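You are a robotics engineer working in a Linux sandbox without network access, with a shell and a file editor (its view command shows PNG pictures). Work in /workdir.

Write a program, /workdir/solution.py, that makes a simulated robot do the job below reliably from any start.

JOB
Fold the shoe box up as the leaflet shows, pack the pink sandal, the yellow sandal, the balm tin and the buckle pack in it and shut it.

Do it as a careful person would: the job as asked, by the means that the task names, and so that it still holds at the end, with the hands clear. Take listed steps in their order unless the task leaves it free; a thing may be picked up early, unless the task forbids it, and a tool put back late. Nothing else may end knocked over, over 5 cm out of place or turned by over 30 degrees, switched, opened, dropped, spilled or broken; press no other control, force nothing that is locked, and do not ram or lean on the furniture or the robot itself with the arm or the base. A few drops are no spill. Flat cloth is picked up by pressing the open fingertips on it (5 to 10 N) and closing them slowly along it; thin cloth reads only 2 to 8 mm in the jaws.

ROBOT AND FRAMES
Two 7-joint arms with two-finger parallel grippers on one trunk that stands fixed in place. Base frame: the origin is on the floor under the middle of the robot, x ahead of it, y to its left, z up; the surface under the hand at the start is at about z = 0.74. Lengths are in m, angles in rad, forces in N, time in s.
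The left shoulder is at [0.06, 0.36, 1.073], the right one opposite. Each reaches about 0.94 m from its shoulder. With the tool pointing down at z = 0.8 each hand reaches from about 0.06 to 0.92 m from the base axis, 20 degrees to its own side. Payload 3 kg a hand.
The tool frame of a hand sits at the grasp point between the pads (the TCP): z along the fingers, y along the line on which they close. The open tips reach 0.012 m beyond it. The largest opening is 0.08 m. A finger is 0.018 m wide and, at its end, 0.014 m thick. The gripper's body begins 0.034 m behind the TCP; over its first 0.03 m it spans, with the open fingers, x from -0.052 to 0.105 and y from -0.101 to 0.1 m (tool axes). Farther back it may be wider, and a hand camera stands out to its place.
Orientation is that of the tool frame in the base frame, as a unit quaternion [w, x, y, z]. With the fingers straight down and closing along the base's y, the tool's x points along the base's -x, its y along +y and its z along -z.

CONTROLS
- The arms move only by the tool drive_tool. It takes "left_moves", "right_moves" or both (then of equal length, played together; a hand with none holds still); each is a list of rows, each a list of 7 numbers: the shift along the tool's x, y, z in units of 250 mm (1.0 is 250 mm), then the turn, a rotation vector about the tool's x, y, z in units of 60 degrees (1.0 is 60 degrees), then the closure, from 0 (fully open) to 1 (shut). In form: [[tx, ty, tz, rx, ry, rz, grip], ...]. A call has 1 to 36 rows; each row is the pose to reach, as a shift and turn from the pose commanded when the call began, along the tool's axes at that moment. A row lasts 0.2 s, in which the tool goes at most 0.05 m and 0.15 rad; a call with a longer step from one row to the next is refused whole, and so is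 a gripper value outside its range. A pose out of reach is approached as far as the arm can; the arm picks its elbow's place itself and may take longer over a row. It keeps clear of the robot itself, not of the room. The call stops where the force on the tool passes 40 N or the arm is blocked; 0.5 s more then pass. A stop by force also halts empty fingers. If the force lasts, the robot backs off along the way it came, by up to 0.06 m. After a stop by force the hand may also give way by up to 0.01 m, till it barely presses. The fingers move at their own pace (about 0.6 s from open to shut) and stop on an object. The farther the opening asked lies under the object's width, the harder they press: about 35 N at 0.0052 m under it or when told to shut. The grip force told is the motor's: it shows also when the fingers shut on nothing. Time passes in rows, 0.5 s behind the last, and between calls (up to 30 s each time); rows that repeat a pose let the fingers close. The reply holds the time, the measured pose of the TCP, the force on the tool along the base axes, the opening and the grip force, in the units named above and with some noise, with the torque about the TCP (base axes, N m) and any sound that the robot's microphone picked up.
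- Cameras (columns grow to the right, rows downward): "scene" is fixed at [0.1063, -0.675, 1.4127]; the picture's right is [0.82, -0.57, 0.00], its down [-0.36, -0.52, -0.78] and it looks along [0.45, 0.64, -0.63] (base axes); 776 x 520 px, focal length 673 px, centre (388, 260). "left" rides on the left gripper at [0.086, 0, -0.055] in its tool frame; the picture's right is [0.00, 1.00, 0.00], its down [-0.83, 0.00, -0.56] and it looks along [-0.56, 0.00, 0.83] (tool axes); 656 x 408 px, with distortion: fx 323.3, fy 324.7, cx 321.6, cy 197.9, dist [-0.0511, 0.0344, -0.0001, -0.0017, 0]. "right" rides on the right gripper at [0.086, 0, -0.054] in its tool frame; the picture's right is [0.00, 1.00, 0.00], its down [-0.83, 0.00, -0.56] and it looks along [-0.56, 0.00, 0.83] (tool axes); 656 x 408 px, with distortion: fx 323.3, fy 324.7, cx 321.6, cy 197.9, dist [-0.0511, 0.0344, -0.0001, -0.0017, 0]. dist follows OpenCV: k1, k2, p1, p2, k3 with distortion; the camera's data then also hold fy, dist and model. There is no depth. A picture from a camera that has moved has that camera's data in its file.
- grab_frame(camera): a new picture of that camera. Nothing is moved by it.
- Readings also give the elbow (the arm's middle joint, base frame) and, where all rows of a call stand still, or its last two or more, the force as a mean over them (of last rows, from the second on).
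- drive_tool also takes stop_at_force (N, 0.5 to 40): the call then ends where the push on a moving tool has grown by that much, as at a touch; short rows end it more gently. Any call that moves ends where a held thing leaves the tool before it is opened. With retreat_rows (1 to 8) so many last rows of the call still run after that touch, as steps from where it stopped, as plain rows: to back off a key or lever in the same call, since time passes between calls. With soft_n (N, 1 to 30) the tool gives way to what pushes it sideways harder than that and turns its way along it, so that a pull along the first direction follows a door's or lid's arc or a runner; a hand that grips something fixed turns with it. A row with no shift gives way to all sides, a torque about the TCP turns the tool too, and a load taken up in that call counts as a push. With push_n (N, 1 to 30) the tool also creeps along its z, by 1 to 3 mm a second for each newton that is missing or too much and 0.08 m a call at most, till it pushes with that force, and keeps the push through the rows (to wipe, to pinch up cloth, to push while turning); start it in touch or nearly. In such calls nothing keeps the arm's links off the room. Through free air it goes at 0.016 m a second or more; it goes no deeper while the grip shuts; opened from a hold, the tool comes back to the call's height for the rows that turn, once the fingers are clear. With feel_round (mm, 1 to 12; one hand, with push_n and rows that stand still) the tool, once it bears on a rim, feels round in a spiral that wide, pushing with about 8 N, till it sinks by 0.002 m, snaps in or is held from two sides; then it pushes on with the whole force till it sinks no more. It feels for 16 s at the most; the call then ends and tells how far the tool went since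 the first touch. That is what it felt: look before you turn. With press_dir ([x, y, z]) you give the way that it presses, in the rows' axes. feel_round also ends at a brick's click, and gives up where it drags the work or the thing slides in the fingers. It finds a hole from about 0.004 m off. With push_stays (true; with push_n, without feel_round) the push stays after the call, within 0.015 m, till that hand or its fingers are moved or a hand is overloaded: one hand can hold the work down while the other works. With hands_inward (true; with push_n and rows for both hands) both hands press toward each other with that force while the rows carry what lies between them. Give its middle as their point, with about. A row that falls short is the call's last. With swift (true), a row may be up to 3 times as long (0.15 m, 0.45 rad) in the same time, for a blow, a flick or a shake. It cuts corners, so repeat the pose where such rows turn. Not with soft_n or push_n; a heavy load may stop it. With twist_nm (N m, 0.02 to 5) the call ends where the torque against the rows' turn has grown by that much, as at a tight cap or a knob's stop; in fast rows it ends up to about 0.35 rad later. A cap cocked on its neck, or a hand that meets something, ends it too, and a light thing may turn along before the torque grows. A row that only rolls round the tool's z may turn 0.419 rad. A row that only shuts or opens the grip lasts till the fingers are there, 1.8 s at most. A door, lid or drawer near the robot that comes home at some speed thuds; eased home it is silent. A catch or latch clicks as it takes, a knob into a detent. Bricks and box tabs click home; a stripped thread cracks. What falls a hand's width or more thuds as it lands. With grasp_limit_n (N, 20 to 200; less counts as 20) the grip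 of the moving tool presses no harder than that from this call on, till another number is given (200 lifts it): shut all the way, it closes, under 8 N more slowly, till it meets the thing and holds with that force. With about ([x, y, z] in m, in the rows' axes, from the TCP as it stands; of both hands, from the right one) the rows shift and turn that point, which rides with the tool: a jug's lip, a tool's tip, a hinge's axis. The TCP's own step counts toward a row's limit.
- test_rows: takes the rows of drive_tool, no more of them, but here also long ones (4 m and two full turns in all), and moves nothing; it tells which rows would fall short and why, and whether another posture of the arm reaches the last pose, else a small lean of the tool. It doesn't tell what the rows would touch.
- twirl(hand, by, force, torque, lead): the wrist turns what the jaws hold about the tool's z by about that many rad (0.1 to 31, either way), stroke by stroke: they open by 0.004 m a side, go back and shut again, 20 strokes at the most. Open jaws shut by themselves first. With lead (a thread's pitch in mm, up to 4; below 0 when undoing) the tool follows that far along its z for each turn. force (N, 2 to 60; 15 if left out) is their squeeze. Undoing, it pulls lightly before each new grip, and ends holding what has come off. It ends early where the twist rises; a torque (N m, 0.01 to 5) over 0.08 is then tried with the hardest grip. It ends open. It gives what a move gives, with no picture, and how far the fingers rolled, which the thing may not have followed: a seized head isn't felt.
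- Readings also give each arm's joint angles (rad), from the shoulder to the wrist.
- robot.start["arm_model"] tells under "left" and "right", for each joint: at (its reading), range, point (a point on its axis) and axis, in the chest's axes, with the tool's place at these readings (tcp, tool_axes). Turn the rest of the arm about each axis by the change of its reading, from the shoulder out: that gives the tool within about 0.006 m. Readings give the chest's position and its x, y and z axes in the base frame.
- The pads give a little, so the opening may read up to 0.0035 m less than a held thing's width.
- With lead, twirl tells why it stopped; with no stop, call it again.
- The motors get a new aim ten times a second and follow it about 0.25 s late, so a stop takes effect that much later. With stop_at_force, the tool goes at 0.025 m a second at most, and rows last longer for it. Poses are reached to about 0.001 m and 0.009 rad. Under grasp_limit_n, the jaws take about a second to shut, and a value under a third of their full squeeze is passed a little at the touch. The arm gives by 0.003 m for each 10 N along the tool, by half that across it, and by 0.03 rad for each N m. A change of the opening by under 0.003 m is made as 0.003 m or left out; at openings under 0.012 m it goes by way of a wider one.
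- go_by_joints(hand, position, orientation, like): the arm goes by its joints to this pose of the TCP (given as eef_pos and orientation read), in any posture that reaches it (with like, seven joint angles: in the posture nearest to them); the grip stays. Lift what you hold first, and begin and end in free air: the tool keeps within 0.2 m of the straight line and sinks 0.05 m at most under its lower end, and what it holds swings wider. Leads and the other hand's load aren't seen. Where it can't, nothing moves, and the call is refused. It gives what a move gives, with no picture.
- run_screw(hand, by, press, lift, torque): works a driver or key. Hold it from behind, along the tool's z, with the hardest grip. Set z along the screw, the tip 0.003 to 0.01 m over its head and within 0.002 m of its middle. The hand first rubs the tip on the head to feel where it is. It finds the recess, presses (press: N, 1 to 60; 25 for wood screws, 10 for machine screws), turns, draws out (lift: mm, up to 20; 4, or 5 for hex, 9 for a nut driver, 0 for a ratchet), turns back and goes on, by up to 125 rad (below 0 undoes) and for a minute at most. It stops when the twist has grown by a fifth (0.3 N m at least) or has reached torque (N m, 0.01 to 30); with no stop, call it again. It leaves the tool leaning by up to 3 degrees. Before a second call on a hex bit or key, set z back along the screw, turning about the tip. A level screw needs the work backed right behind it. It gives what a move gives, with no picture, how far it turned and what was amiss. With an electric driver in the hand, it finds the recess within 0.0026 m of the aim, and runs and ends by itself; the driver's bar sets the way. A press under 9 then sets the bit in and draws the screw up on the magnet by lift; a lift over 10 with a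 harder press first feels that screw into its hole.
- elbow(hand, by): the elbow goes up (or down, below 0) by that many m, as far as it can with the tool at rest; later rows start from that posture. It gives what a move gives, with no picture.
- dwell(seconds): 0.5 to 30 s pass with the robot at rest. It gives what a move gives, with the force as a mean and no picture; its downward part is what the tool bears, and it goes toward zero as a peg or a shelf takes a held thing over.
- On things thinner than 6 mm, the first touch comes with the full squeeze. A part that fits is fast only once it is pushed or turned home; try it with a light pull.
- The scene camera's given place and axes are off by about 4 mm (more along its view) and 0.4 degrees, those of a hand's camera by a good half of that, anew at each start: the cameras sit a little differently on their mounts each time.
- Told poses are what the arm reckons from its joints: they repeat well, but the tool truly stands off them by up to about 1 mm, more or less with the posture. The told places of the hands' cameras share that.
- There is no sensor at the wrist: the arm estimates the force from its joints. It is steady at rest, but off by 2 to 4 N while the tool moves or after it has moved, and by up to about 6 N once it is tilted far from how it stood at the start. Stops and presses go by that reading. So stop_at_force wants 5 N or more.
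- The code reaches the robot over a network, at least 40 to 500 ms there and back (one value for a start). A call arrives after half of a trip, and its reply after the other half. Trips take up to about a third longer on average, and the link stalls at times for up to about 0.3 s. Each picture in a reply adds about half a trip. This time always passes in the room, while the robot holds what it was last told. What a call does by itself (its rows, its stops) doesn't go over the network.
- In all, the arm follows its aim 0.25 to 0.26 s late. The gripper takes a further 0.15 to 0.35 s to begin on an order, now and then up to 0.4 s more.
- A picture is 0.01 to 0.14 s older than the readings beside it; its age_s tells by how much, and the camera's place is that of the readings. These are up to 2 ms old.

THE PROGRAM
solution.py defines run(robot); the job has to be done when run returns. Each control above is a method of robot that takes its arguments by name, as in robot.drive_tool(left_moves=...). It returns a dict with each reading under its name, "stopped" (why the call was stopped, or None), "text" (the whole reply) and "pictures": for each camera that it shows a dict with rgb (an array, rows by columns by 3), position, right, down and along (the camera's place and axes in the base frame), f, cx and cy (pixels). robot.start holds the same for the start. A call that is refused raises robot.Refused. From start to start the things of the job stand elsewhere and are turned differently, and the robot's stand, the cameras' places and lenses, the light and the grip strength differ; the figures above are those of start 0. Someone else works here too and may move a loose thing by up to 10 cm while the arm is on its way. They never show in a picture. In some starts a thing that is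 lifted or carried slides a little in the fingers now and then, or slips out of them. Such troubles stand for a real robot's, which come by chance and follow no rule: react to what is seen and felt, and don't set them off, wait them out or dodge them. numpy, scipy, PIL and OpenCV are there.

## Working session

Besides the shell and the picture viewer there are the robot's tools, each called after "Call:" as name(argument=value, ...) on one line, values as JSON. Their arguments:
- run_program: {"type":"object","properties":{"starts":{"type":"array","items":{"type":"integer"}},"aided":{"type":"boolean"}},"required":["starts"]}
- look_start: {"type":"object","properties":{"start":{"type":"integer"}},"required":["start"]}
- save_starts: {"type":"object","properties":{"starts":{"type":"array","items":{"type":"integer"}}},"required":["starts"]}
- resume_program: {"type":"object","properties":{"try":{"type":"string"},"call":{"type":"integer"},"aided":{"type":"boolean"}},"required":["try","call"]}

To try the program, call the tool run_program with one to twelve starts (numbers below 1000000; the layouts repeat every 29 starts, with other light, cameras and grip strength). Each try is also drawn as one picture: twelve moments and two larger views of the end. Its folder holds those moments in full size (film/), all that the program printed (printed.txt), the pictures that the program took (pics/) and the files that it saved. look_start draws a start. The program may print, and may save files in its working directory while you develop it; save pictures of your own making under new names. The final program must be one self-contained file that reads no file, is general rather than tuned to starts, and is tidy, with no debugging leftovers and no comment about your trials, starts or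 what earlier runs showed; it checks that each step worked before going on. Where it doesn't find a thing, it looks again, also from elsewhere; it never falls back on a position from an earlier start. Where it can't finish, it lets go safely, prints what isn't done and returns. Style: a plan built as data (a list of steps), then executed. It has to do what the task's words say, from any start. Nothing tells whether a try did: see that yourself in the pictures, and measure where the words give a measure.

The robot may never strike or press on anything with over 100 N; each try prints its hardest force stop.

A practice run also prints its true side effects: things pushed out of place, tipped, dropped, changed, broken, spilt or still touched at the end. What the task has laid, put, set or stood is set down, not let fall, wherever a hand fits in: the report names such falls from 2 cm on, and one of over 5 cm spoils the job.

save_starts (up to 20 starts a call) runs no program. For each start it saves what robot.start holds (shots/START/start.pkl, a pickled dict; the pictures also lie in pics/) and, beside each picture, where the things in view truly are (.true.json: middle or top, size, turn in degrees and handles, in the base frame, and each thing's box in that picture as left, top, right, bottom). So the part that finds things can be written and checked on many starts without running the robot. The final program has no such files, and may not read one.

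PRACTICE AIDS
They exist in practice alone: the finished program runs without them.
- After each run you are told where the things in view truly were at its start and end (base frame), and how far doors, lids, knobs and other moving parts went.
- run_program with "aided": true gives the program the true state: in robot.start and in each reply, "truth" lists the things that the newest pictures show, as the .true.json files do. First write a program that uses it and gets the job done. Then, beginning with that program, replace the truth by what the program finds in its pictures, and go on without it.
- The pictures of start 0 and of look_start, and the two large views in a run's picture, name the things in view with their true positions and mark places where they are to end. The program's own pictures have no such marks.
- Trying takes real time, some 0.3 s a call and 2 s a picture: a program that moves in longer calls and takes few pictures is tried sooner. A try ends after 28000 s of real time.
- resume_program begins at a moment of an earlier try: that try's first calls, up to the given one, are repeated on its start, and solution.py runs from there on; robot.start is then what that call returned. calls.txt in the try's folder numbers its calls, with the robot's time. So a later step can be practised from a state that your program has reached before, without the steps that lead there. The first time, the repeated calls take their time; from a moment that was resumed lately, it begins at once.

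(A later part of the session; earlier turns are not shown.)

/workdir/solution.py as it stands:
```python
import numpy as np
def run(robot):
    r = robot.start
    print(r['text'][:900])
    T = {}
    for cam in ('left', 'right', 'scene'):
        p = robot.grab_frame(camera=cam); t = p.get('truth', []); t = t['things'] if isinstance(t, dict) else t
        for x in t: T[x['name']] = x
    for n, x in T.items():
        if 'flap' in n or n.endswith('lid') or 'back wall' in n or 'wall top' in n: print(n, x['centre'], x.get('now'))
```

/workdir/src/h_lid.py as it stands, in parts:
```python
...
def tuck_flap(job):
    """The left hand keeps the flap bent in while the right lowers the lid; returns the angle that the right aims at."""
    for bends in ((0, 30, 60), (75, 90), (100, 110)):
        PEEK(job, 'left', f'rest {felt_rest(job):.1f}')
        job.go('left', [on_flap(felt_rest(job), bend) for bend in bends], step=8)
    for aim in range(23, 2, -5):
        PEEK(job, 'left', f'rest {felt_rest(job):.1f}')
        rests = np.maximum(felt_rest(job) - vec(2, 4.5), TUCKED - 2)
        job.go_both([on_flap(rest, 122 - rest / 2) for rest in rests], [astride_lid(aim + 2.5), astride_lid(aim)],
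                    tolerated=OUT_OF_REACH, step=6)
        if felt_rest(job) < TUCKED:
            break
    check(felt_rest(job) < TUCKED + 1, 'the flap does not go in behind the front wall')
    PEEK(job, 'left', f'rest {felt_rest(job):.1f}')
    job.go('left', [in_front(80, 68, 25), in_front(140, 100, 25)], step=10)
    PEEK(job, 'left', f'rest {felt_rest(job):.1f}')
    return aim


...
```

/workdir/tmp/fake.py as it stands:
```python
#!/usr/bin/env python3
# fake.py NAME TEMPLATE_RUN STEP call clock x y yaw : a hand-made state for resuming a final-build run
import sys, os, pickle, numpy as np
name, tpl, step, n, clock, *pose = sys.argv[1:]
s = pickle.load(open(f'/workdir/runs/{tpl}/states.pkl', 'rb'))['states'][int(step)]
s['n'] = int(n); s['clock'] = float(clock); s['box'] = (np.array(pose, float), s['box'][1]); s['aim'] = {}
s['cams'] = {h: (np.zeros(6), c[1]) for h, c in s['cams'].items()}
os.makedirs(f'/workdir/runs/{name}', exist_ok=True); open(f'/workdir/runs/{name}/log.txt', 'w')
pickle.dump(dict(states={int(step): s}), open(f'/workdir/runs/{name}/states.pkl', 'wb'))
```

Call:
resume_program(try="106_start127", call=621, aided=true)

```text
start 127: the program ran to its end; ended at 1576 s after 41 calls; force stops 0; side effects: none; picture: runs/110_start127/film.png
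truly, at the start (base frame, m): shoe box middle [0.462, 0.055, 0.741], turned 178.0 degrees; pink sandal middle [0.517, 0.427, 0.76], turned -114.0 degrees; shoe box inside top [0.462, 0.054, 0.743], turned 178.0 degrees; yellow sandal middle [0.423, -0.35, 0.76], turned -34.0 degrees; balm tin middle [0.572, 0.31, 0.75], turned 46.0 degrees; buckle pack middle [0.677, -0.214, 0.751], turned -113.0 degrees; shoe box left lid wing middle [0.576, -0.159, 0.741], turned to 0.0 degrees (shut 90.0, open 0.0); shoe box left back ear middle [0.589, -0.055, 0.741], turned to 0.0 degrees (shut 90.0, open 0.0); shoe box lid middle [0.455, -0.152, 0.741], turned to 0.0 degrees (shut 90.0, open 0.0); box leaflet middle [0.762, 0.11, 0.873], turned -96.0 degrees; shoe box lid flap middle [0.452, -0.248, 0.741], turned to 0.0 degrees (shut 90.0, open 0.0); shoe box left side middle [0.593, 0.051, 0.741], turned to 0.0 degrees (shut 90.0, open 0.0); shoe box back wall middle [0.458, -0.051, 0.741], turned to -0.0 degrees (shut 90.0, open 0.0); shoe box inner wall middle [0.467, 0.217, 0.741], turned to -0.0 degrees (shut 90.0, open 0.0); shoe box left front ear middle [0.596, 0.158, 0.741], turned to -0.0 degrees (shut 90.0, open 0.0); shoe box wall top middle [0.466, 0.189, 0.741], turned to -0.0 degrees (shut 90.0, open 0.0)
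truly, at the end (base frame, m): shoe box middle [0.437, 0.096, 0.741], turned 178.0 degrees; shoe box wall top middle [0.44, 0.175, 0.791], turned to 89.7 degrees (shut 90.0, open 0.0); shoe box front wall middle [0.44, 0.178, 0.766], turned to 89.4 degrees (shut 90.0, open 0.0); shoe box inner wall middle [0.439, 0.171, 0.766], turned to 89.4 degrees (shut 90.0, open 0.0); shoe box lid flap middle [0.439, 0.167, 0.765], turned to 85.3 degrees (shut 90.0, open 0.0); shoe box lid middle [0.437, 0.089, 0.788], turned to 94.4 degrees (shut 90.0, open 0.0); shoe box left lid wing middle [0.536, 0.089, 0.769], turned to 98.0 degrees (shut 90.0, open 0.0); shoe box right lid wing middle [0.338, 0.095, 0.769], turned to 97.9 degrees (shut 90.0, open 0.0); shoe box left side middle [0.543, 0.093, 0.766], turned to 90.8 degrees (shut 90.0, open 0.0); shoe box right side middle [0.331, 0.1, 0.766], turned to 91.5 degrees (shut 90.0, open 0.0); shoe box back wall middle [0.435, 0.014, 0.766], turned to 87.6 degrees (shut 90.0, open 0.0); box leaflet middle [0.762, 0.11, 0.873], turned -96.0 degrees; air vent middle [0.319, -0.565, 0.776], turned -90.0 degrees
truly, parts that move: shoe box left lid wing turns from 90 (shut) to 0 (open) degrees: 0 at the start, 0 to 98.6 on the way, 98 at the end; shoe box left back ear turns from 90 (shut) to 0 (open) degrees: 0 at the start, 0 to 89.5 on the way, 89.5 at the end; shoe box lid turns from 90 (shut) to 0 (open) degrees: 0 at the start, 0 to 94.4 on the way, 94.4 at the end; shoe box lid flap turns from 90 (shut) to 0 (open) degrees: 0 at the start, 0 to 109 on the way, 85.3 at the end; shoe box left side turns from 90 (shut) to 0 (open) degrees: 0 at the start, 0 to 90.8 on the way, 90.8 at the end; shoe box back wall turns from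 90 (shut) to 0 (open) degrees: -0 at the start, -0 to 88.2 on the way, 87.6 at the end; shoe box inner wall turns from 90 (shut) to 0 (open) degrees: -0 at the start, -0 to 89.4 on the way, 89.4 at the end; shoe box left front ear turns from 90 (shut) to 0 (open) degrees: -0 at the start, -0 to -0 on the way, -0 at the end
END in step 27, 0 troubles, 85s real
```

```bash
cd /workdir && cat > tmp/n.sh <<'EOF'
#!/bin/bash
cat /workdir/runs/$1*/notes.txt | sed 's/tilt 0 //; s/  */ /g; s/\[ /[/g; s/ nw=[^ ]*//' | cut -c1-${2:-170} | head -${3:-40}
EOF
chmod +x tmp/n.sh; tmp/n.sh 110
```

```text
27 @621 1505s shut the lid
 629 look0 d[-1.7 12.6] -0.7 err [1.2 2.1] -0.1 bw=1(37) lid=84(42) fla=85(65)
 633 peek1 pushed RF[3. -2.3 0.1] at [0.2 97. 42.7] F[-0.1 0.5 0.1] g59.5 box [-1.2 -2.1] bw=58.7 lid=47.6 fla=64.6 nbe=89.8
 635 peek2 astride RF[2.2 -4.1 -1. ] at [0.2 97.4 42.8] F[-0.2 1.6 0.6] g59.5 box [-1.3 0.9] bw=88.2 lid=46.9 fla=64.5 nbe=89.8
 638 peek3 rest 29.1 RF[2.2 -2.4 -0.4] at [0.2 154.6 145.3] F[0.1 -0.6 -0.9] g59.5 box [-1.5 5.9] bw=84.1 lid=66.6 fla=64.5 nbe=89.7
 640 peek4 rest 29.2 RF[1.3 -2.2 -0.4] at [0.6 91.9 116.8] F[-0.3 0.7 0.1] g59.5 box [-1.5 5.9] bw=84.1 lid=66.5 fla=64.5 nbe=89.7
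 642 peek5 rest 29.2 RF[1.6 -1.4 -0.9] at [0.9 82.9 106.3] F[0.3 3.5 0.2] g59.5 box [-1.4 4.9] bw=83.8 lid=67.4 fla=85.7 nbe=89.4
 644 peek6 rest 29.5 RF[1.6 -3.4 -0.1] at [0.9 73.8 102.7] F[-0.9 4.8 0.4] g59.5 box [-1.4 3.9] bw=83.8 lid=67.5 fla=104.3 nbe=89.4
 646 peek7 rest 24.9 RF[2.1 -3.8 0.7] at [0.5 76.6 92.3] F[-0.7 3.2 0.7] g59.5 box [-1.4 2.9] bw=84.6 lid=70.9 fla=105.2 nbe=89.4
 648 peek8 rest 19.8 RF[2.3 -3.4 2. ] at [0.5 78. 81.1] F[0.1 2.5 -0.5] g59.5 box [-1.4 2.9] bw=85.4 lid=75.0 fla=108.1 nbe=89.4
 650 peek9 rest 15.8 RF[2.9 -3.8 1.7] at [0.8 79. 76.1] F[-2.1 3.8 0.5] g59.5 box [-1.4 2.9] bw=85.9 lid=78.4 fla=109.0 nbe=89.4
 652 peek10 rest 10.8 RF[1.6 -5.1 2.6] at [1.2 80.9 72.2] F[-1.5 7.2 0. ] g59.5 box [-1.3 1.9] bw=86.5 lid=82.7 fla=107.4 nbe=89.5
 654 peek11 rest 9.6 RF[2. -2. 0.8] at [0.1 152.9 107.8] F[-0.5 0.9 -0.5] g59.5 box [-1.3 1.9] bw=86.6 lid=83.5 fla=91.8 nbe=89.5
 657 peek12 rest -2.3 RF[3. -0.6 0.2] at [0.1 152.9 107.6] F[0. -0.1 -0.3] g59.5 box [-1.3 1.9] bw=87.6 lid=94.4 fla=85.3 nbe=89.5
 662 look13 d[-1.8 3.1] 0.1 err [-0.5 1.1] 0.0 bw=88(88) lid=138(94) fla=100(85)
END
```

```bash
cd /workdir && ./build.py from=f127:27,105_start21:27,105_start114:27,105_start104:27,105_start63:27,105_start58:27 peek=1
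```

```text
resume f127 call 597
resume 105_start21 call 719
resume 105_start114 call 609
resume 105_start104 call 581
resume 105_start63 call 576
resume 105_start58 call 649
```

Call:
resume_program(try="106_start127", call=597, aided=true)

```text
start 127: the program ran to its end; ended at 1522 s after 41 calls; force stops 0; side effects: none; picture: runs/111_start127/film.png
truly, at the start (base frame, m): shoe box middle [0.462, 0.055, 0.741], turned 178.0 degrees; pink sandal middle [0.517, 0.427, 0.76], turned -114.0 degrees; shoe box inside top [0.462, 0.054, 0.743], turned 178.0 degrees; yellow sandal middle [0.423, -0.35, 0.76], turned -34.0 degrees; balm tin middle [0.572, 0.31, 0.75], turned 46.0 degrees; buckle pack middle [0.677, -0.214, 0.751], turned -113.0 degrees; shoe box left lid wing middle [0.576, -0.159, 0.741], turned to 0.0 degrees (shut 90.0, open 0.0); shoe box left back ear middle [0.589, -0.055, 0.741], turned to 0.0 degrees (shut 90.0, open 0.0); shoe box lid middle [0.455, -0.152, 0.741], turned to 0.0 degrees (shut 90.0, open 0.0); box leaflet middle [0.762, 0.11, 0.873], turned -96.0 degrees; shoe box lid flap middle [0.452, -0.248, 0.741], turned to 0.0 degrees (shut 90.0, open 0.0); shoe box left side middle [0.593, 0.051, 0.741], turned to 0.0 degrees (shut 90.0, open 0.0); shoe box back wall middle [0.458, -0.051, 0.741], turned to -0.0 degrees (shut 90.0, open 0.0); shoe box inner wall middle [0.467, 0.217, 0.741], turned to -0.0 degrees (shut 90.0, open 0.0); shoe box left front ear middle [0.596, 0.158, 0.741], turned to -0.0 degrees (shut 90.0, open 0.0); shoe box wall top middle [0.466, 0.189, 0.741], turned to -0.0 degrees (shut 90.0, open 0.0)
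truly, at the end (base frame, m): shoe box middle [0.438, 0.087, 0.741], turned 179.0 degrees; shoe box wall top middle [0.439, 0.165, 0.791], turned to 89.8 degrees (shut 90.0, open 0.0); shoe box front wall middle [0.439, 0.169, 0.766], turned to 89.4 degrees (shut 90.0, open 0.0); shoe box inner wall middle [0.439, 0.162, 0.766], turned to 89.3 degrees (shut 90.0, open 0.0); shoe box lid flap middle [0.439, 0.157, 0.766], turned to 85.5 degrees (shut 90.0, open 0.0); shoe box lid middle [0.438, 0.08, 0.788], turned to 94.2 degrees (shut 90.0, open 0.0); shoe box left lid wing middle [0.537, 0.08, 0.769], turned to 98.0 degrees (shut 90.0, open 0.0); shoe box right lid wing middle [0.338, 0.084, 0.769], turned to 97.9 degrees (shut 90.0, open 0.0); shoe box left side middle [0.544, 0.085, 0.766], turned to 90.8 degrees (shut 90.0, open 0.0); shoe box right side middle [0.332, 0.089, 0.766], turned to 91.5 degrees (shut 90.0, open 0.0); shoe box back wall middle [0.436, 0.004, 0.766], turned to 87.6 degrees (shut 90.0, open 0.0); box leaflet middle [0.762, 0.11, 0.873], turned -96.0 degrees; air vent middle [0.319, -0.565, 0.776], turned -90.0 degrees
truly, parts that move: shoe box left lid wing turns from 90 (shut) to 0 (open) degrees: 0 at the start, 0 to 98.6 on the way, 98 at the end; shoe box left back ear turns from 90 (shut) to 0 (open) degrees: 0 at the start, 0 to 90 on the way, 89.5 at the end; shoe box lid turns from 90 (shut) to 0 (open) degrees: 0 at the start, 0 to 94.2 on the way, 94.2 at the end; shoe box lid flap turns from 90 (shut) to 0 (open) degrees: 0 at the start, 0 to 103 on the way, 85.5 at the end; shoe box left side turns from 90 (shut) to 0 (open) degrees: 0 at the start, 0 to 90.8 on the way, 90.8 at the end; shoe box back wall turns from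 90 (shut) to 0 (open) degrees: -0 at the start, -0 to 90.5 on the way, 87.6 at the end; shoe box inner wall turns from 90 (shut) to 0 (open) degrees: -0 at the start, -0 to 89.3 on the way, 89.3 at the end; shoe box left front ear turns from 90 (shut) to 0 (open) degrees: -0 at the start, -0 to -0 on the way, -0 at the end
END in step 27, 0 troubles, 86s real
```

Call:
resume_program(try="105_start21", call=719, aided=true)

```text
start 21: the program ran to its end; ended at 1586 s after 41 calls; force stops 5, the hardest at 40 N; side effects: none; picture: runs/112_start21/film.png
truly, at the start (base frame, m): shoe box middle [0.343, 0.026, 0.741], turned -176.0 degrees; pink sandal middle [0.406, 0.333, 0.76], turned 70.0 degrees; shoe box inside top [0.343, 0.024, 0.743], turned -176.0 degrees; yellow sandal middle [0.489, -0.4, 0.76], turned 79.0 degrees; balm tin middle [0.612, 0.285, 0.75], turned -44.0 degrees; buckle pack middle [0.389, -0.369, 0.751], turned 1.0 degrees; shoe box left lid wing middle [0.478, -0.176, 0.741], turned to 0.0 degrees (shut 90.0, open 0.0); shoe box left back ear middle [0.481, -0.07, 0.741], turned to 0.0 degrees (shut 90.0, open 0.0); box leaflet middle [0.683, -0.011, 0.873], turned -101.0 degrees; shoe box lid flap middle [0.364, -0.277, 0.741], turned to 0.0 degrees (shut 90.0, open 0.0); shoe box lid middle [0.357, -0.181, 0.741], turned to 0.0 degrees (shut 90.0, open 0.0); shoe box left front ear middle [0.467, 0.142, 0.741], turned to -0.0 degrees (shut 90.0, open 0.0); shoe box back wall middle [0.351, -0.08, 0.741], turned to -0.0 degrees (shut 90.0, open 0.0); shoe box left side middle [0.474, 0.035, 0.741], turned to 0.0 degrees (shut 90.0, open 0.0); shoe box right lid wing middle [0.237, -0.192, 0.741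], turned to 0.0 degrees (shut 90.0, open 0.0); guide pin middle [0.517, -0.565, 0.782], turned -90.0 degrees
truly, at the end (base frame, m): shoe box wall top middle [0.395, 0.176, 0.791], turned to 89.6 degrees (shut 90.0, open 0.0); shoe box front wall middle [0.396, 0.179, 0.766], turned to 89.4 degrees (shut 90.0, open 0.0); shoe box inner wall middle [0.395, 0.172, 0.767], turned to 89.6 degrees (shut 90.0, open 0.0); shoe box lid flap middle [0.395, 0.168, 0.764], turned to 84.9 degrees (shut 90.0, open 0.0); shoe box lid middle [0.387, 0.091, 0.787], turned to 94.8 degrees (shut 90.0, open 0.0); shoe box right lid wing middle [0.289, 0.103, 0.768], turned to 99.0 degrees (shut 90.0, open 0.0); shoe box left lid wing middle [0.486, 0.083, 0.768], turned to 99.3 degrees (shut 90.0, open 0.0); shoe box right side middle [0.282, 0.108, 0.766], turned to 91.5 degrees (shut 90.0, open 0.0); shoe box left side middle [0.493, 0.087, 0.766], turned to 90.7 degrees (shut 90.0, open 0.0); shoe box back wall middle [0.38, 0.015, 0.766], turned to 87.6 degrees (shut 90.0, open 0.0); box leaflet middle [0.683, -0.011, 0.873], turned -101.0 degrees; lock pin middle [0.389, -0.565, 0.774], turned -90.0 degrees; pouring bush middle [0.343, -0.565, 0.779], turned -90.0 degrees; lock pin middle [0.435, -0.565, 0.774], turned -90.0 degrees; air vent middle [0.303, -0.565, 0.776], turned -90.0 degrees; air vent middle [0.269, -0.565, 0.776], turned -90.0 degrees
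truly, parts that move: shoe box left lid wing turns from 90 (shut) to 0 (open) degrees: 0 at the start, 0 to 167 on the way, 99.3 at the end; shoe box left back ear turns from 90 (shut) to 0 (open) degrees: 0 at the start, -51.1 to 150.8 on the way, 89.5 at the end; shoe box lid flap turns from 90 (shut) to 0 (open) degrees: 0 at the start, 0 to 103.4 on the way, 84.9 at the end; shoe box lid turns from 90 (shut) to 0 (open) degrees: 0 at the start, -0.4 to 94.8 on the way, 94.8 at the end; shoe box left front ear turns from 90 (shut) to 0 (open) degrees: -0 at the start, -50.7 to 141.8 on the way, 89.6 at the end; shoe box back wall turns from 90 (shut) to 0 (open) degrees: -0 at the start, -5.7 to 90.5 on the way, 87.6 at the end; shoe box left side turns from 90 (shut) to 0 (open) degrees: 0 at the start, 0 to 154.2 on the way, 90.7 at the end; shoe box right lid wing turns from 90 (shut) to 0 (open) degrees: 0 at the start, 0 to 166.3 on the way, 99 at the end
END in step 27, 0 troubles, 73s real
```

```bash
cd /workdir && tmp/n.sh 111; tmp/n.sh 112
```

```text
27 @597 1451s shut the lid
 605 look0 d[-1. 3.] -0.0 err [0.6 2.5] 0.6
 609 peek1 pushed RF[1.4 -2.9 -0.5] at [-0.1 97.8 43. ] F[-0.9 0.5 1.4] g61.5 box [-0.7 -1.4] bw=82.8 lid=16.1 fla=50.1 nbe=89.7
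 611 peek2 astride RF[3.5 -4.9 2.3] at [-0. 98.1 42.9] F[-1.6 1.2 0.5] g61.5 box [-0.7 1.6] bw=90.5 lid=41.9 fla=50.0 nbe=90.0
 614 peek3 rest 30.2 RF[2.8 -3.8 2.3] at [-0.4 154.8 145.3] F[0.6 -1.3 0.6] g61.5 box [-1.8 5.5] bw=90.5 lid=55.8 fla=50.0 nbe=90.0
 616 peek4 rest 28.7 RF[2.3 -2.3 -0.6] at [0.8 91.3 120. ] F[-2.3 1.5 0.2] g61.5 box [-1.8 4.5] bw=90.4 lid=59.1 fla=65.5 nbe=89.9
 618 peek5 rest 29.4 RF[2.1 -4.6 -1.1] at [0.7 83.8 105.3] F[-1. 4.8 2.1] g61.5 box [-0.7 0.6] bw=87.3 lid=65.9 fla=80.0 nbe=89.8
 620 peek6 rest 29.5 RF[2. -6.5 -1.1] at [0.7 75. 103. ] F[-0.1 3.5 1.2] g61.5 box [-0.7 0.6] bw=86.2 lid=65.7 fla=99.1 nbe=89.8
 622 peek7 rest 25.3 RF[2.2 -5. 0.8] at [1.2 78.1 92. ] F[-0.7 4.2 -0.1] g61.5 box [-0.7 0.6] bw=86.7 lid=69.2 fla=100.3 nbe=89.8
 624 peek8 rest 20.1 RF[1.9 -6. 1. ] at [0.6 79.4 81.6] F[0.6 5.3 0.1] g61.5 box [-0.7 0.6] bw=87.2 lid=73.3 fla=103.0 nbe=89.8
 626 peek9 rest 15.3 RF[2. -7.3 3.3] at [0.6 80.4 76.5] F[-0.8 3.8 0.1] g61.5 box [-0.7 0.6] bw=87.1 lid=78.0 fla=102.4 nbe=89.8
 628 peek10 rest 10.4 RF[2.1 -5.6 2. ] at [1.1 82.6 71.9] F[0.4 5.6 1.1] g61.5 box [-0.7 0.6] bw=86.6 lid=83.4 fla=94.6 nbe=89.6
 630 peek11 rest 9.7 RF[1.4 -1.6 2.1] at [0.4 153.6 107.6] F[-2.7 -0.1 -0.4] g61.5 box [-0.8 2.6] bw=86.6 lid=83.6 fla=91.7 nbe=89.5
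 633 peek12 rest -1.8 RF[2.2 -0.5 1.3] at [0.2 153.5 107.6] F[-1.8 1.4 -0.3] g61.5 box [-0.8 2.6] bw=87.6 lid=94.2 fla=85.6 nbe=89.5
 638 look13 d[0. 4.1] 0.3 err [0.8 1.6] -0.1 bw=90(88) lid=91(94) fla=66(86)
END
27 @719 1530s shut the lid
 727 look0 d[-3.3 -0.5] 0.5 err [-1.2 1.5] 0.5
 731 peek1 pushed RF[-0.6 -0.4 3.2] at [-0.1 97.5 42.2] F[0.8 -0.7 -1.1] g58.9 box [1.1 -0.5] bw=82.6 lid=16.2 fla=51.6 nbe=None
 733 peek2 astride RF[-0.3 -0.1 5.9] at [-0.1 97.7 42.3] F[1. 0.2 -1.3] g58.9 box [1. 0.5] bw=90.5 lid=42.7 fla=None nbe=90.1
 736 peek3 rest 28.2 RF[-0.9 -0.5 3.2] at [0.1 154.9 144.8] F[0.8 0.3 -0.6] g58.9 box [0.5 5.5] bw=90.5 lid=58.6 fla=51.4 nbe=90.1
 738 peek4 rest 27.2 RF[-1.4 1. 0.6] at [0.7 94.1 113.9] F[1.1 1.2 0.2] g58.7 box [-0.5 5.4] bw=89.4 lid=62.4 fla=64.0 nbe=90.1
 740 peek5 rest 27.3 RF[-2.5 -1. 0.6] at [0.1 84.7 100.7] F[1.4 3.5 2.1] g58.9 box [0.1 -0.6] bw=88.0 lid=66.8 fla=79.8 nbe=90.1
 742 peek6 rest 27.5 RF[-2. -3.6 0.5] at [0.2 75.6 97.8] F[0.1 4.9 1.2] g58.9 box [0.1 -0.6] bw=86.9 lid=67.2 fla=99.8 nbe=90.1
 744 peek7 rest 23.1 RF[-2.9 -3.3 1.6] at [0.3 77.8 86.5] F[1.7 4.1 1.6] g58.9 box [0.1 -0.6] bw=87.7 lid=70.3 fla=101.8 nbe=90.1
 746 peek8 rest 18.7 RF[-1.5 -3.1 2.2] at [0.3 78.8 78.6] F[1.2 4. 0.8] g58.9 box [1.1 -0.5] bw=87.8 lid=74.7 fla=103.4 nbe=90.1
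 748 peek9 rest 14.0 RF[-1.4 -3.9 3.8] at [-0. 80.2 74.8] F[1.1 5.6 -0.2] g58.9 box [0.1 -0.6] bw=87.8 lid=79.1 fla=101.7 nbe=90.1
 750 peek10 rest 8.5 RF[-0.6 -4. 5. ] at [0.4 81.2 71.4] F[1.1 3.5 0.1] g58.9 box [0.2 -1.6] bw=86.8 lid=85.4 fla=91.4 nbe=89.5
 752 peek11 rest 7.8 RF[-0.6 -0.8 3.4] at [0.1 153.3 107.4] F[1.9 0.1 -0.7] g58.9 box [-0. 0.4] bw=86.8 lid=85.6 fla=91.3 nbe=89.5
 755 peek12 rest -2.6 RF[-1. 1.1 3.7] at [0.4 153.3 107.4] F[1.4 0. -1.5] g58.9 box [0.9 1.5] bw=87.6 lid=94.8 fla=84.9 nbe=89.5
 760 look13 d[-0.7 2.2] 0.1 err [-1.5 0.7] 0.5 bw=89 lid=103(95) fla=135(85)
END
```

```bash
cd /workdir && sed -i 's/122 - rest \/ 2/125 - rest \/ 2/' src/h_lid.py && ./build.py final && python3 tmp/unused.py && cp solution.py tmp/final_113.py && rm -rf tmp/src_113 && cp -r src tmp/src_113
```

```text
unused def run
1864 lines; longest 137
```

Call:
run_program(starts=[131,132,133,134,135,136,137,138,139,140,141,142])

```text
start 131: the program ran to its end; ended at 1239 s after 617 calls; force stops 1, the hardest at 40 N; side effects: none; picture: runs/113_start131/film.png
truly, at the start (base frame, m): shoe box middle [0.431, 0.125, 0.741], turned -149.0 degrees; pink sandal middle [0.334, 0.388, 0.76], turned 12.0 degrees; shoe box inside top [0.432, 0.124, 0.743], turned -149.0 degrees; yellow sandal middle [0.358, -0.315, 0.76], turned -106.0 degrees; balm tin middle [0.576, 0.348, 0.75], turned 38.0 degrees; buckle pack middle [0.565, -0.357, 0.751], turned -54.0 degrees; shoe box left front ear middle [0.488, 0.285, 0.741], turned to -0.0 degrees (shut 90.0, open 0.0); shoe box lid flap middle [0.589, -0.135, 0.741], turned to 0.0 degrees (shut 90.0, open 0.0); shoe box left side middle [0.543, 0.193, 0.741], turned to 0.0 degrees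 (shut 90.0, open 0.0); shoe box lid middle [0.539, -0.052, 0.741], turned to 0.0 degrees (shut 90.0, open 0.0); shoe box left lid wing middle [0.644, 0.008, 0.741], turned to 0.0 degrees (shut 90.0, open 0.0); shoe box front wall middle [0.376, 0.216, 0.741], turned to -0.0 degrees (shut 90.0, open 0.0); shoe box wall top middle [0.362, 0.24, 0.741], turned to -0.0 degrees (shut 90.0, open 0.0); shoe box left back ear middle [0.598, 0.103, 0.741], turned to 0.0 degrees (shut 90.0, open 0.0); shoe box inner wall middle [0.347, 0.263, 0.741], turned to -0.0 degrees (shut 90.0, open 0.0); box leaflet middle [0.79, 0.112, 0.873], turned -84.0 degrees
truly, at the end (base frame, m): shoe box middle [0.474, 0.076, 0.741], turned 174.0 degrees; shoe box wall top middle [0.482, 0.154, 0.791], turned to 90.4 degrees (shut 90.0, open 0.0); shoe box front wall middle [0.482, 0.158, 0.766], turned to 89.4 degrees (shut 90.0, open 0.0); shoe box inner wall middle [0.481, 0.15, 0.766], turned to 88.7 degrees (shut 90.0, open 0.0); shoe box lid flap middle [0.481, 0.146, 0.764], turned to 84.9 degrees (shut 90.0, open 0.0); shoe box lid middle [0.473, 0.069, 0.787], turned to 94.8 degrees (shut 90.0, open 0.0); shoe box left lid wing middle [0.572, 0.061, 0.768], turned to 98.3 degrees (shut 90.0, open 0.0); shoe box left side middle [0.58, 0.065, 0.766], turned to 89.9 degrees (shut 90.0, open 0.0); shoe box right lid wing middle [0.374, 0.082, 0.768], turned to 98.4 degrees (shut 90.0, open 0.0); shoe box right side middle [0.368, 0.087, 0.766], turned to 91.5 degrees (shut 90.0, open 0.0); shoe box back wall middle [0.465, -0.006, 0.766], turned to 87.6 degrees (shut 90.0, open 0.0); box leaflet middle [0.79, 0.112, 0.873], turned -84.0 degrees
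truly, parts that move: shoe box left front ear turns from 90 (shut) to 0 (open) degrees: -0 at the start, -48.8 to 145.4 on the way, 89.6 at the end; shoe box lid flap turns from 90 (shut) to 0 (open) degrees: 0 at the start, 0 to 111.4 on the way, 84.9 at the end; shoe box left side turns from 90 (shut) to 0 (open) degrees: 0 at the start, 0 to 153.7 on the way, 89.9 at the end; shoe box lid turns from 90 (shut) to 0 (open) degrees: 0 at the start, -0.3 to 94.8 on the way, 94.8 at the end; shoe box left lid wing turns from 90 (shut) to 0 (open) degrees: 0 at the start, 0 to 165.2 on the way, 98.3 at the end; shoe box front wall turns from 90 (shut) to 0 (open) degrees: -0 at the start, -0 to 90.5 on the way, 89.4 at the end; shoe box wall top turns from 90 (shut) to 0 (open) degrees: -0 at the start, -0.1 to 97.8 on the way, 90.4 at the end; shoe box left back ear turns from 90 (shut) to 0 (open) degrees: 0 at the start, -49.1 to 150.4 on the way, 89.4 at the end
pack the yellow sandal: the yellow sandal is not in the jaws
The box is folded, packed and shut.

start 132: the program ran to its end; ended at 1487 s after 603 calls; force stops 1, the hardest at 40 N; side effects: none; picture: runs/113_start132/film.png
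truly, at the start (base frame, m): shoe box middle [0.522, 0.097, 0.741], turned -175.0 degrees; pink sandal middle [0.419, 0.385, 0.76], turned 167.0 degrees; shoe box inside top [0.522, 0.096, 0.743], turned -175.0 degrees; yellow sandal middle [0.414, -0.405, 0.76], turned -136.0 degrees; balm tin middle [0.75, 0.258, 0.75], turned -134.0 degrees; buckle pack middle [0.554, -0.323, 0.751], turned -135.0 degrees; shoe box front wall middle [0.513, 0.203, 0.741], turned to -0.0 degrees (shut 90.0, open 0.0); shoe box wall top middle [0.511, 0.231, 0.741], turned to -0.0 degrees (shut 90.0, open 0.0); shoe box left front ear middle [0.644, 0.215, 0.741], turned to -0.0 degrees (shut 90.0, open 0.0); shoe box inner wall middle [0.509, 0.258, 0.741], turned to -0.0 degrees (shut 90.0, open 0.0); shoe box left side middle [0.653, 0.108, 0.741], turned to 0.0 degrees (shut 90.0, open 0.0); shoe box lid flap middle [0.548, -0.206, 0.741], turned to 0.0 degrees (shut 90.0, open 0.0); shoe box right front ear middle [0.383, 0.193, 0.741], turned to -0.0 degrees (shut 90.0, open 0.0); shoe box lid middle [0.54, -0.109, 0.741], turned to 0.0 degrees (shut 90.0, open 0.0); shoe box right side middle [0.392, 0.086, 0.741], turned to 0.0 degrees (shut 90.0, open 0.0); shoe box back wall middle [0.531, -0.009, 0.741], turned to -0.0 degrees (shut 90.0, open 0.0)
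truly, at the end (base frame, m): shoe box wall top middle [0.525, 0.168, 0.791], turned to 89.4 degrees (shut 90.0, open 0.0); shoe box lid flap middle [0.525, 0.159, 0.777], turned to 88.9 degrees (shut 90.0, open 0.0); shoe box front wall middle [0.525, 0.171, 0.766], turned to 89.4 degrees (shut 90.0, open 0.0); shoe box lid middle [0.523, 0.082, 0.794], turned to 90.3 degrees (shut 90.0, open 0.0); shoe box left lid wing middle [0.621, 0.084, 0.776], turned to 103.1 degrees (shut 90.0, open 0.0); shoe box right lid wing middle [0.424, 0.088, 0.775], turned to 97.6 degrees (shut 90.0, open 0.0); shoe box right side middle [0.417, 0.091, 0.766], turned to 91.5 degrees (shut 90.0, open 0.0); shoe box left side middle [0.63, 0.087, 0.766], turned to 89.9 degrees (shut 90.0, open 0.0); shoe box back wall middle [0.522, 0.006, 0.766], turned to 87.3 degrees (shut 90.0, open 0.0); box leaflet middle [0.835, -0.062, 0.873], turned -88.0 degrees; lock pin middle [0.489, -0.565, 0.774], turned -90.0 degrees; lock pin middle [0.535, -0.565, 0.774], turned -90.0 degrees; guide pin middle [0.577, -0.565, 0.782], turned -90.0 degrees; guide pin middle [0.617, -0.565, 0.782], turned -90.0 degrees
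truly, parts that move: shoe box front wall turns from 90 (shut) to 0 (open) degrees: -0 at the start, -0 to 90.5 on the way, 89.4 at the end; shoe box wall top turns from 90 (shut) to 0 (open) degrees: -0 at the start, -0.1 to 97.7 on the way, 89.4 at the end; shoe box left front ear turns from 90 (shut) to 0 (open) degrees: -0 at the start, -46.6 to 140.6 on the way, 89.6 at the end; shoe box inner wall turns from 90 (shut) to 0 (open) degrees: -0 at the start, -0 to 110.1 on the way, 89.8 at the end; shoe box left side turns from 90 (shut) to 0 (open) degrees: 0 at the start, 0 to 153.2 on the way, 89.9 at the end; shoe box lid flap turns from 90 (shut) to 0 (open) degrees: 0 at the start, 0 to 108.7 on the way, 88.9 at the end; shoe box right front ear turns from 90 (shut) to 0 (open) degrees: -0 at the start, -68.5 to 142.7 on the way, 89.6 at the end; shoe box lid turns from 90 (shut) to 0 (open) degrees: 0 at the start, -0.3 to 90.4 on the way, 90.3 at the end
The box is folded, packed and shut.

start 133: the program ran to its end; ended at 1213 s after 600 calls; force stops 0; side effects: none; picture: runs/113_start133/film.png
truly, at the start (base frame, m): shoe box middle [0.469, 0.123, 0.741], turned -171.0 degrees; pink sandal middle [0.383, 0.381, 0.76], turned -36.0 degrees; shoe box inside top [0.469, 0.121, 0.743], turned -171.0 degrees; yellow sandal middle [0.474, -0.382, 0.76], turned 139.0 degrees; balm tin middle [0.674, 0.36, 0.75], turned 174.0 degrees; buckle pack middle [0.422, -0.237, 0.751], turned -165.0 degrees; shoe box inner wall middle [0.445, 0.283, 0.741], turned to -0.0 degrees (shut 90.0, open 0.0); shoe box wall top middle [0.449, 0.256, 0.741], turned to -0.0 degrees (shut 90.0, open 0.0); shoe box front wall middle [0.453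, 0.228, 0.741], turned to -0.0 degrees (shut 90.0, open 0.0); shoe box left front ear middle [0.582, 0.249, 0.741], turned to -0.0 degrees (shut 90.0, open 0.0); shoe box right front ear middle [0.323, 0.21, 0.741], turned to -0.0 degrees (shut 90.0, open 0.0); shoe box lid flap middle [0.514, -0.178, 0.741], turned to 0.0 degrees (shut 90.0, open 0.0); shoe box left side middle [0.599, 0.142, 0.741], turned to 0.0 degrees (shut 90.0, open 0.0); shoe box lid middle [0.5, -0.082, 0.741], turned to 0.0 degrees (shut 90.0, open 0.0); shoe box right lid wing middle [0.381, -0.103, 0.741], turned to 0.0 degrees (shut 90.0, open 0.0); shoe box right side middle [0.339, 0.103, 0.741], turned to 0.0 degrees (shut 90.0, open 0.0)
truly, at the end (base frame, m): shoe box middle [0.431, 0.075, 0.741], turned -179.0 degrees; shoe box wall top middle [0.43, 0.154, 0.791], turned to 89.2 degrees (shut 90.0, open 0.0); shoe box front wall middle [0.429, 0.157, 0.766], turned to 89.4 degrees (shut 90.0, open 0.0); shoe box inner wall middle [0.43, 0.15, 0.767], turned to 90.0 degrees (shut 90.0, open 0.0); shoe box lid flap middle [0.43, 0.146, 0.764], turned to 84.9 degrees (shut 90.0, open 0.0); shoe box lid middle [0.431, 0.068, 0.787], turned to 94.8 degrees (shut 90.0, open 0.0); shoe box right lid wing middle [0.332, 0.069, 0.768], turned to 99.3 degrees (shut 90.0, open 0.0); shoe box left lid wing middle [0.53, 0.073, 0.768], turned to 98.7 degrees (shut 90.0, open 0.0); shoe box right side middle [0.325, 0.073, 0.766], turned to 91.5 degrees (shut 90.0, open 0.0); shoe box left side middle [0.537, 0.078, 0.766], turned to 91.4 degrees (shut 90.0, open 0.0); shoe box back wall middle [0.433, -0.007, 0.766], turned to 87.6 degrees (shut 90.0, open 0.0); box leaflet middle [0.755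, 0.003, 0.873], turned -85.0 degrees; guide pin middle [0.527, -0.565, 0.782], turned -90.0 degrees; guide pin middle [0.567, -0.565, 0.782], turned -90.0 degrees
truly, parts that move: shoe box inner wall turns from 90 (shut) to 0 (open) degrees: -0 at the start, -0 to 110 on the way, 90 at the end; shoe box wall top turns from 90 (shut) to 0 (open) degrees: -0 at the start, -0 to 92.3 on the way, 89.2 at the end; shoe box front wall turns from 90 (shut) to 0 (open) degrees: -0 at the start, -0 to 90.5 on the way, 89.4 at the end; shoe box left front ear turns from 90 (shut) to 0 (open) degrees: -0 at the start, -54.5 to 146.5 on the way, 89.6 at the end; shoe box right front ear turns from 90 (shut) to 0 (open) degrees: -0 at the start, -72.1 to 147.1 on the way, 89.6 at the end; shoe box lid flap turns from 90 (shut) to 0 (open) degrees: 0 at the start, 0 to 107.7 on the way, 84.9 at the end; shoe box left side turns from 90 (shut) to 0 (open) degrees: 0 at the start, 0 to 155.3 on the way, 91.4 at the end; shoe box lid turns from 90 (shut) to 0 (open) degrees: 0 at the start, -0.5 to 94.8 on the way, 94.8 at the end
The box is folded, packed and shut.

start 134: the program ran to its end; ended at 1421 s after 638 calls; force stops 1, the hardest at 40 N; side effects: none; picture: runs/113_start134/film.png
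truly, at the start (base frame, m): shoe box middle [0.464, 0.09, 0.741], turned 161.0 degrees; pink sandal middle [0.437, 0.388, 0.76], turned 169.0 degrees; shoe box inside top [0.463, 0.088, 0.743], turned 161.0 degrees; yellow sandal middle [0.514, -0.377, 0.76], turned -60.0 degrees; balm tin middle [0.66, 0.35, 0.75], turned -106.0 degrees; buckle pack middle [0.394, -0.322, 0.751], turned -146.0 degrees; shoe box left lid wing middle [0.508, -0.149, 0.741], turned to 0.0 degrees (shut 90.0, open 0.0); shoe box left back ear middle [0.552, -0.054, 0.741], turned to 0.0 degrees (shut 90.0, open 0.0); shoe box inner wall middle [0.518, 0.242, 0.741], turned to -0.0 degrees (shut 90.0, open 0.0); shoe box lid middle [0.395, -0.106, 0.741], turned to 0.0 degrees (shut 90.0, open 0.0); box leaflet middle [0.786, -0.05, 0.873], turned -97.0 degrees; shoe box wall top middle [0.509, 0.216, 0.741], turned to -0.0 degrees (shut 90.0, open 0.0); shoe box lid flap middle [0.363, -0.197, 0.741], turned to 0.0 degrees (shut 90.0, open 0.0); shoe box front wall middle [0.499, 0.19, 0.741], turned to -0.0 degrees (shut 90.0, open 0.0); shoe box back wall middle [0.429, -0.011, 0.741], turned to -0.0 degrees (shut 90.0, open 0.0); shoe box left front ear middle [0.623, 0.147, 0.741], turned to -0.0 degrees (shut 90.0, open 0.0)
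truly, at the end (base frame, m): shoe box inside top [0.485, 0.083, 0.743], turned 179.0 degrees; shoe box wall top middle [0.486, 0.164, 0.791], turned to 89.3 degrees (shut 90.0, open 0.0); shoe box front wall middle [0.486, 0.167, 0.766], turned to 89.4 degrees (shut 90.0, open 0.0); shoe box inner wall middle [0.486, 0.16, 0.767], turned to 89.9 degrees (shut 90.0, open 0.0); shoe box lid flap middle [0.486, 0.155, 0.766], turned to 85.6 degrees (shut 90.0, open 0.0); shoe box lid middle [0.485, 0.078, 0.788], turned to 94.1 degrees (shut 90.0, open 0.0); shoe box left lid wing middle [0.584, 0.079, 0.769], turned to 98.3 degrees (shut 90.0, open 0.0); shoe box right lid wing middle [0.386, 0.083, 0.769], turned to 98.9 degrees (shut 90.0, open 0.0); shoe box left side middle [0.591, 0.083, 0.766], turned to 89.9 degrees (shut 90.0, open 0.0); shoe box right side middle [0.379, 0.087, 0.766], turned to 91.5 degrees (shut 90.0, open 0.0); shoe box back wall middle [0.483, 0.002, 0.766], turned to 87.6 degrees (shut 90.0, open 0.0); box leaflet middle [0.786, -0.05, 0.873], turned -97.0 degrees; lock pin middle [0.489, -0.565, 0.774], turned -90.0 degrees; pouring bush middle [0.443, -0.565, 0.779], turned -90.0 degrees
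truly, parts that move: shoe box left lid wing turns from 90 (shut) to 0 (open) degrees: 0 at the start, 0 to 164.6 on the way, 98.3 at the end; shoe box left back ear turns from 90 (shut) to 0 (open) degrees: 0 at the start, -47.3 to 151.7 on the way, 89.4 at the end; shoe box inner wall turns from 90 (shut) to 0 (open) degrees: -0 at the start, -0 to 109.1 on the way, 89.9 at the end; shoe box lid turns from 90 (shut) to 0 (open) degrees: 0 at the start, -0.5 to 94.1 on the way, 94.1 at the end; shoe box wall top turns from 90 (shut) to 0 (open) degrees: -0 at the start, -0 to 97.8 on the way, 89.3 at the end; shoe box lid flap turns from 90 (shut) to 0 (open) degrees: 0 at the start, 0 to 112.3 on the way, 85.6 at the end; shoe box front wall turns from 90 (shut) to 0 (open) degrees: -0 at the start, -0 to 90.5 on the way, 89.4 at the end; shoe box back wall turns from 90 (shut) to 0 (open) degrees: -0 at the start, -5.6 to 90.5 on the way, 87.6 at the end
pack the pink sandal: the pink sandal has slipped out of the jaws
The box is folded, packed and shut.

start 135: the program ran to its end; ended at 125 s after 66 calls; force stops 0; side effects: none; picture: runs/113_start135/film.png
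truly, at the start (base frame, m): shoe box middle [0.601, 0.018, 0.741], turned -156.0 degrees; pink sandal middle [0.548, 0.383, 0.76], turned -4.0 degrees; shoe box inside top [0.602, 0.016, 0.743], turned -156.0 degrees; yellow sandal middle [0.642, -0.408, 0.76], turned 122.0 degrees; balm tin middle [0.532, 0.25, 0.75], turned -144.0 degrees; buckle pack middle [0.516, -0.287, 0.751], turned -79.0 degrees; shoe box inner wall middle [0.536, 0.166, 0.741], turned to -0.0 degrees (shut 90.0, open 0.0); shoe box right lid wing middle [0.575, -0.223, 0.741], turned to 0.0 degrees (shut 90.0, open 0.0); shoe box wall top middle [0.547, 0.141, 0.741], turned to -0.0 degrees (shut 90.0, open 0.0); shoe box front wall middle [0.558, 0.115, 0.741], turned to -0.0 degrees (shut 90.0, open 0.0); shoe box lid flap middle [0.723, -0.26, 0.741], turned to 0.0 degrees (shut 90.0, open 0.0); shoe box lid middle [0.684, -0.172, 0.741], turned to 0.0 degrees (shut 90.0, open 0.0); shoe box right back ear middle [0.524, -0.132, 0.741], turned to 0.0 degrees (shut 90.0, open 0.0); shoe box right front ear middle [0.438, 0.063, 0.741], turned to -0.0 degrees (shut 90.0, open 0.0); shoe box left front ear middle [0.677, 0.169, 0.741], turned to -0.0 degrees (shut 90.0, open 0.0); shoe box back wall middle [0.644, -0.079, 0.741], turned to -0.0 degrees (shut 90.0, open 0.0)
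truly, at the end (base frame, m): shoe box middle [0.601, 0.018, 0.741], turned -156.0 degrees; pink sandal middle [0.548, 0.383, 0.76], turned -4.0 degrees; shoe box inside top [0.602, 0.016, 0.743], turned -156.0 degrees; yellow sandal middle [0.642, -0.408, 0.76], turned 122.0 degrees; balm tin middle [0.532, 0.25, 0.75], turned -144.0 degrees; buckle pack middle [0.516, -0.287, 0.751], turned -79.0 degrees; shoe box inner wall middle [0.536, 0.166, 0.741], turned to -0.0 degrees (shut 90.0, open 0.0); shoe box wall top middle [0.547, 0.141, 0.741], turned to -0.0 degrees (shut 90.0, open 0.0); shoe box lid flap middle [0.723, -0.26, 0.741], turned to 0.0 degrees (shut 90.0, open 0.0); shoe box front wall middle [0.558, 0.115, 0.741], turned to -0.0 degrees (shut 90.0, open 0.0); shoe box lid middle [0.684, -0.172, 0.741], turned to 0.0 degrees (shut 90.0, open 0.0); shoe box left lid wing middle [0.796, -0.126, 0.741], turned to 0.0 degrees (shut 90.0, open 0.0); shoe box left front ear middle [0.677, 0.169, 0.741], turned to -0.0 degrees (shut 90.0, open 0.0); shoe box right lid wing middle [0.575, -0.223, 0.741], turned to 0.0 degrees (shut 90.0, open 0.0); shoe box right front ear middle [0.438, 0.063, 0.741], turned to -0.0 degrees (shut 90.0, open 0.0); shoe box back wall middle [0.644, -0.079, 0.741], turned to -0.0 degrees (shut 90.0, open 0.0)
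truly, parts that move: shoe box inner wall turns from 90 (shut) to 0 (open) degrees: -0 at the start, -0 to -0 on the way, -0 at the end; shoe box right lid wing turns from 90 (shut) to 0 (open) degrees: 0 at the start, 0 to 0 on the way, 0 at the end; shoe box wall top turns from 90 (shut) to 0 (open) degrees: -0 at the start, -0 to -0 on the way, -0 at the end; shoe box front wall turns from 90 (shut) to 0 (open) degrees: -0 at the start, -0 to -0 on the way, -0 at the end; shoe box lid flap turns from 90 (shut) to 0 (open) degrees: 0 at the start, 0 to 0 on the way, 0 at the end; shoe box lid turns from 90 (shut) to 0 (open) degrees: 0 at the start, 0 to 0 on the way, 0 at the end; shoe box right back ear turns from 90 (shut) to 0 (open) degrees: 0 at the start, 0 to 0 on the way, 0 at the end; shoe box right front ear turns from 90 (shut) to 0 (open) degrees: -0 at the start, -0 to -0 on the way, -0 at the end
find the blank and the things: not found: pink sandal, balm tin
find the blank and the things: not found: pink sandal
find the blank and the things: not found: pink sandal
find the blank and the things: not found: pink sandal
find the blank and the things: not found: pink sandal
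find the blank and the things: not found: pink sandal
Not done: find the blank and the things; gather the things out of the way; square the blank up; prise up the near side; prise up the far side; stand the far side up; stand the near side up; fold the far front ear in; fold the near front ear in; fold the near back ear in; fold the far back ear in; stand the front wall up; roll the inner wall in till its tabs click; make room for the right arm; prise up the near wing; fold the near wing; prise up the far wing; fold the far wing; prise up the flap; fold the flap; raise the back wall and the lid; press the front wall down; pack the pink sandal; pack the yellow sandal; make room between the sandals; pack the balm tin; pack the buckle pack; shut the lid

start 136: the program ran to its end; ended at 1345 s after 616 calls; force stops 0; side effects: none; picture: runs/113_start136/film.png
truly, at the start (base frame, m): shoe box middle [0.455, 0.005, 0.741], turned 148.0 degrees; pink sandal middle [0.446, 0.324, 0.76], turned -2.0 degrees; shoe box inside top [0.454, 0.004, 0.743], turned 148.0 degrees; yellow sandal middle [0.548, -0.316, 0.76], turned 159.0 degrees; balm tin middle [0.717, 0.249, 0.75], turned 19.0 degrees; buckle pack middle [0.57, -0.412, 0.751], turned 91.0 degrees; shoe box inner wall middle [0.54, 0.143, 0.741], turned to -0.0 degrees (shut 90.0, open 0.0); shoe box wall top middle [0.525, 0.119, 0.741], turned to -0.0 degrees (shut 90.0, open 0.0); shoe box front wall middle [0.51, 0.096, 0.741], turned to -0.0 degrees (shut 90.0, open 0.0); shoe box right front ear middle [0.4, 0.166, 0.741], turned to -0.0 degrees (shut 90.0, open 0.0); shoe box left front ear middle [0.622, 0.028, 0.741], turned to -0.0 degrees (shut 90.0, open 0.0);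 shoe box left lid wing middle [0.446, -0.237, 0.741], turned to 0.0 degrees (shut 90.0, open 0.0); shoe box left back ear middle [0.51, -0.154, 0.741], turned to 0.0 degrees (shut 90.0, open 0.0); shoe box right side middle [0.343, 0.074, 0.741], turned to 0.0 degrees (shut 90.0, open 0.0); shoe box left side middle [0.566, -0.064, 0.741], turned to 0.0 degrees (shut 90.0, open 0.0); box leaflet middle [0.808, -0.042, 0.873], turned -98.0 degrees
truly, at the end (base frame, m): shoe box inside top [0.488, 0.076, 0.743], turned 178.0 degrees; shoe box wall top middle [0.491, 0.157, 0.791], turned to 89.4 degrees (shut 90.0, open 0.0); shoe box front wall middle [0.491, 0.16, 0.766], turned to 89.4 degrees (shut 90.0, open 0.0); shoe box inner wall middle [0.491, 0.153, 0.767], turned to 89.8 degrees (shut 90.0, open 0.0); shoe box lid flap middle [0.49, 0.148, 0.765], turned to 85.4 degrees (shut 90.0, open 0.0); shoe box lid middle [0.488, 0.071, 0.788], turned to 94.3 degrees (shut 90.0, open 0.0); shoe box left lid wing middle [0.587, 0.07, 0.769], turned to 98.8 degrees (shut 90.0, open 0.0); shoe box right lid wing middle [0.389, 0.077, 0.769], turned to 99.6 degrees (shut 90.0, open 0.0); shoe box left side middle [0.594, 0.074, 0.766], turned to 89.9 degrees (shut 90.0, open 0.0); shoe box right side middle [0.382, 0.082, 0.766], turned to 91.5 degrees (shut 90.0, open 0.0); shoe box back wall middle [0.485, -0.005, 0.766], turned to 87.6 degrees (shut 90.0, open 0.0); box leaflet middle [0.808, -0.042, 0.873], turned -98.0 degrees
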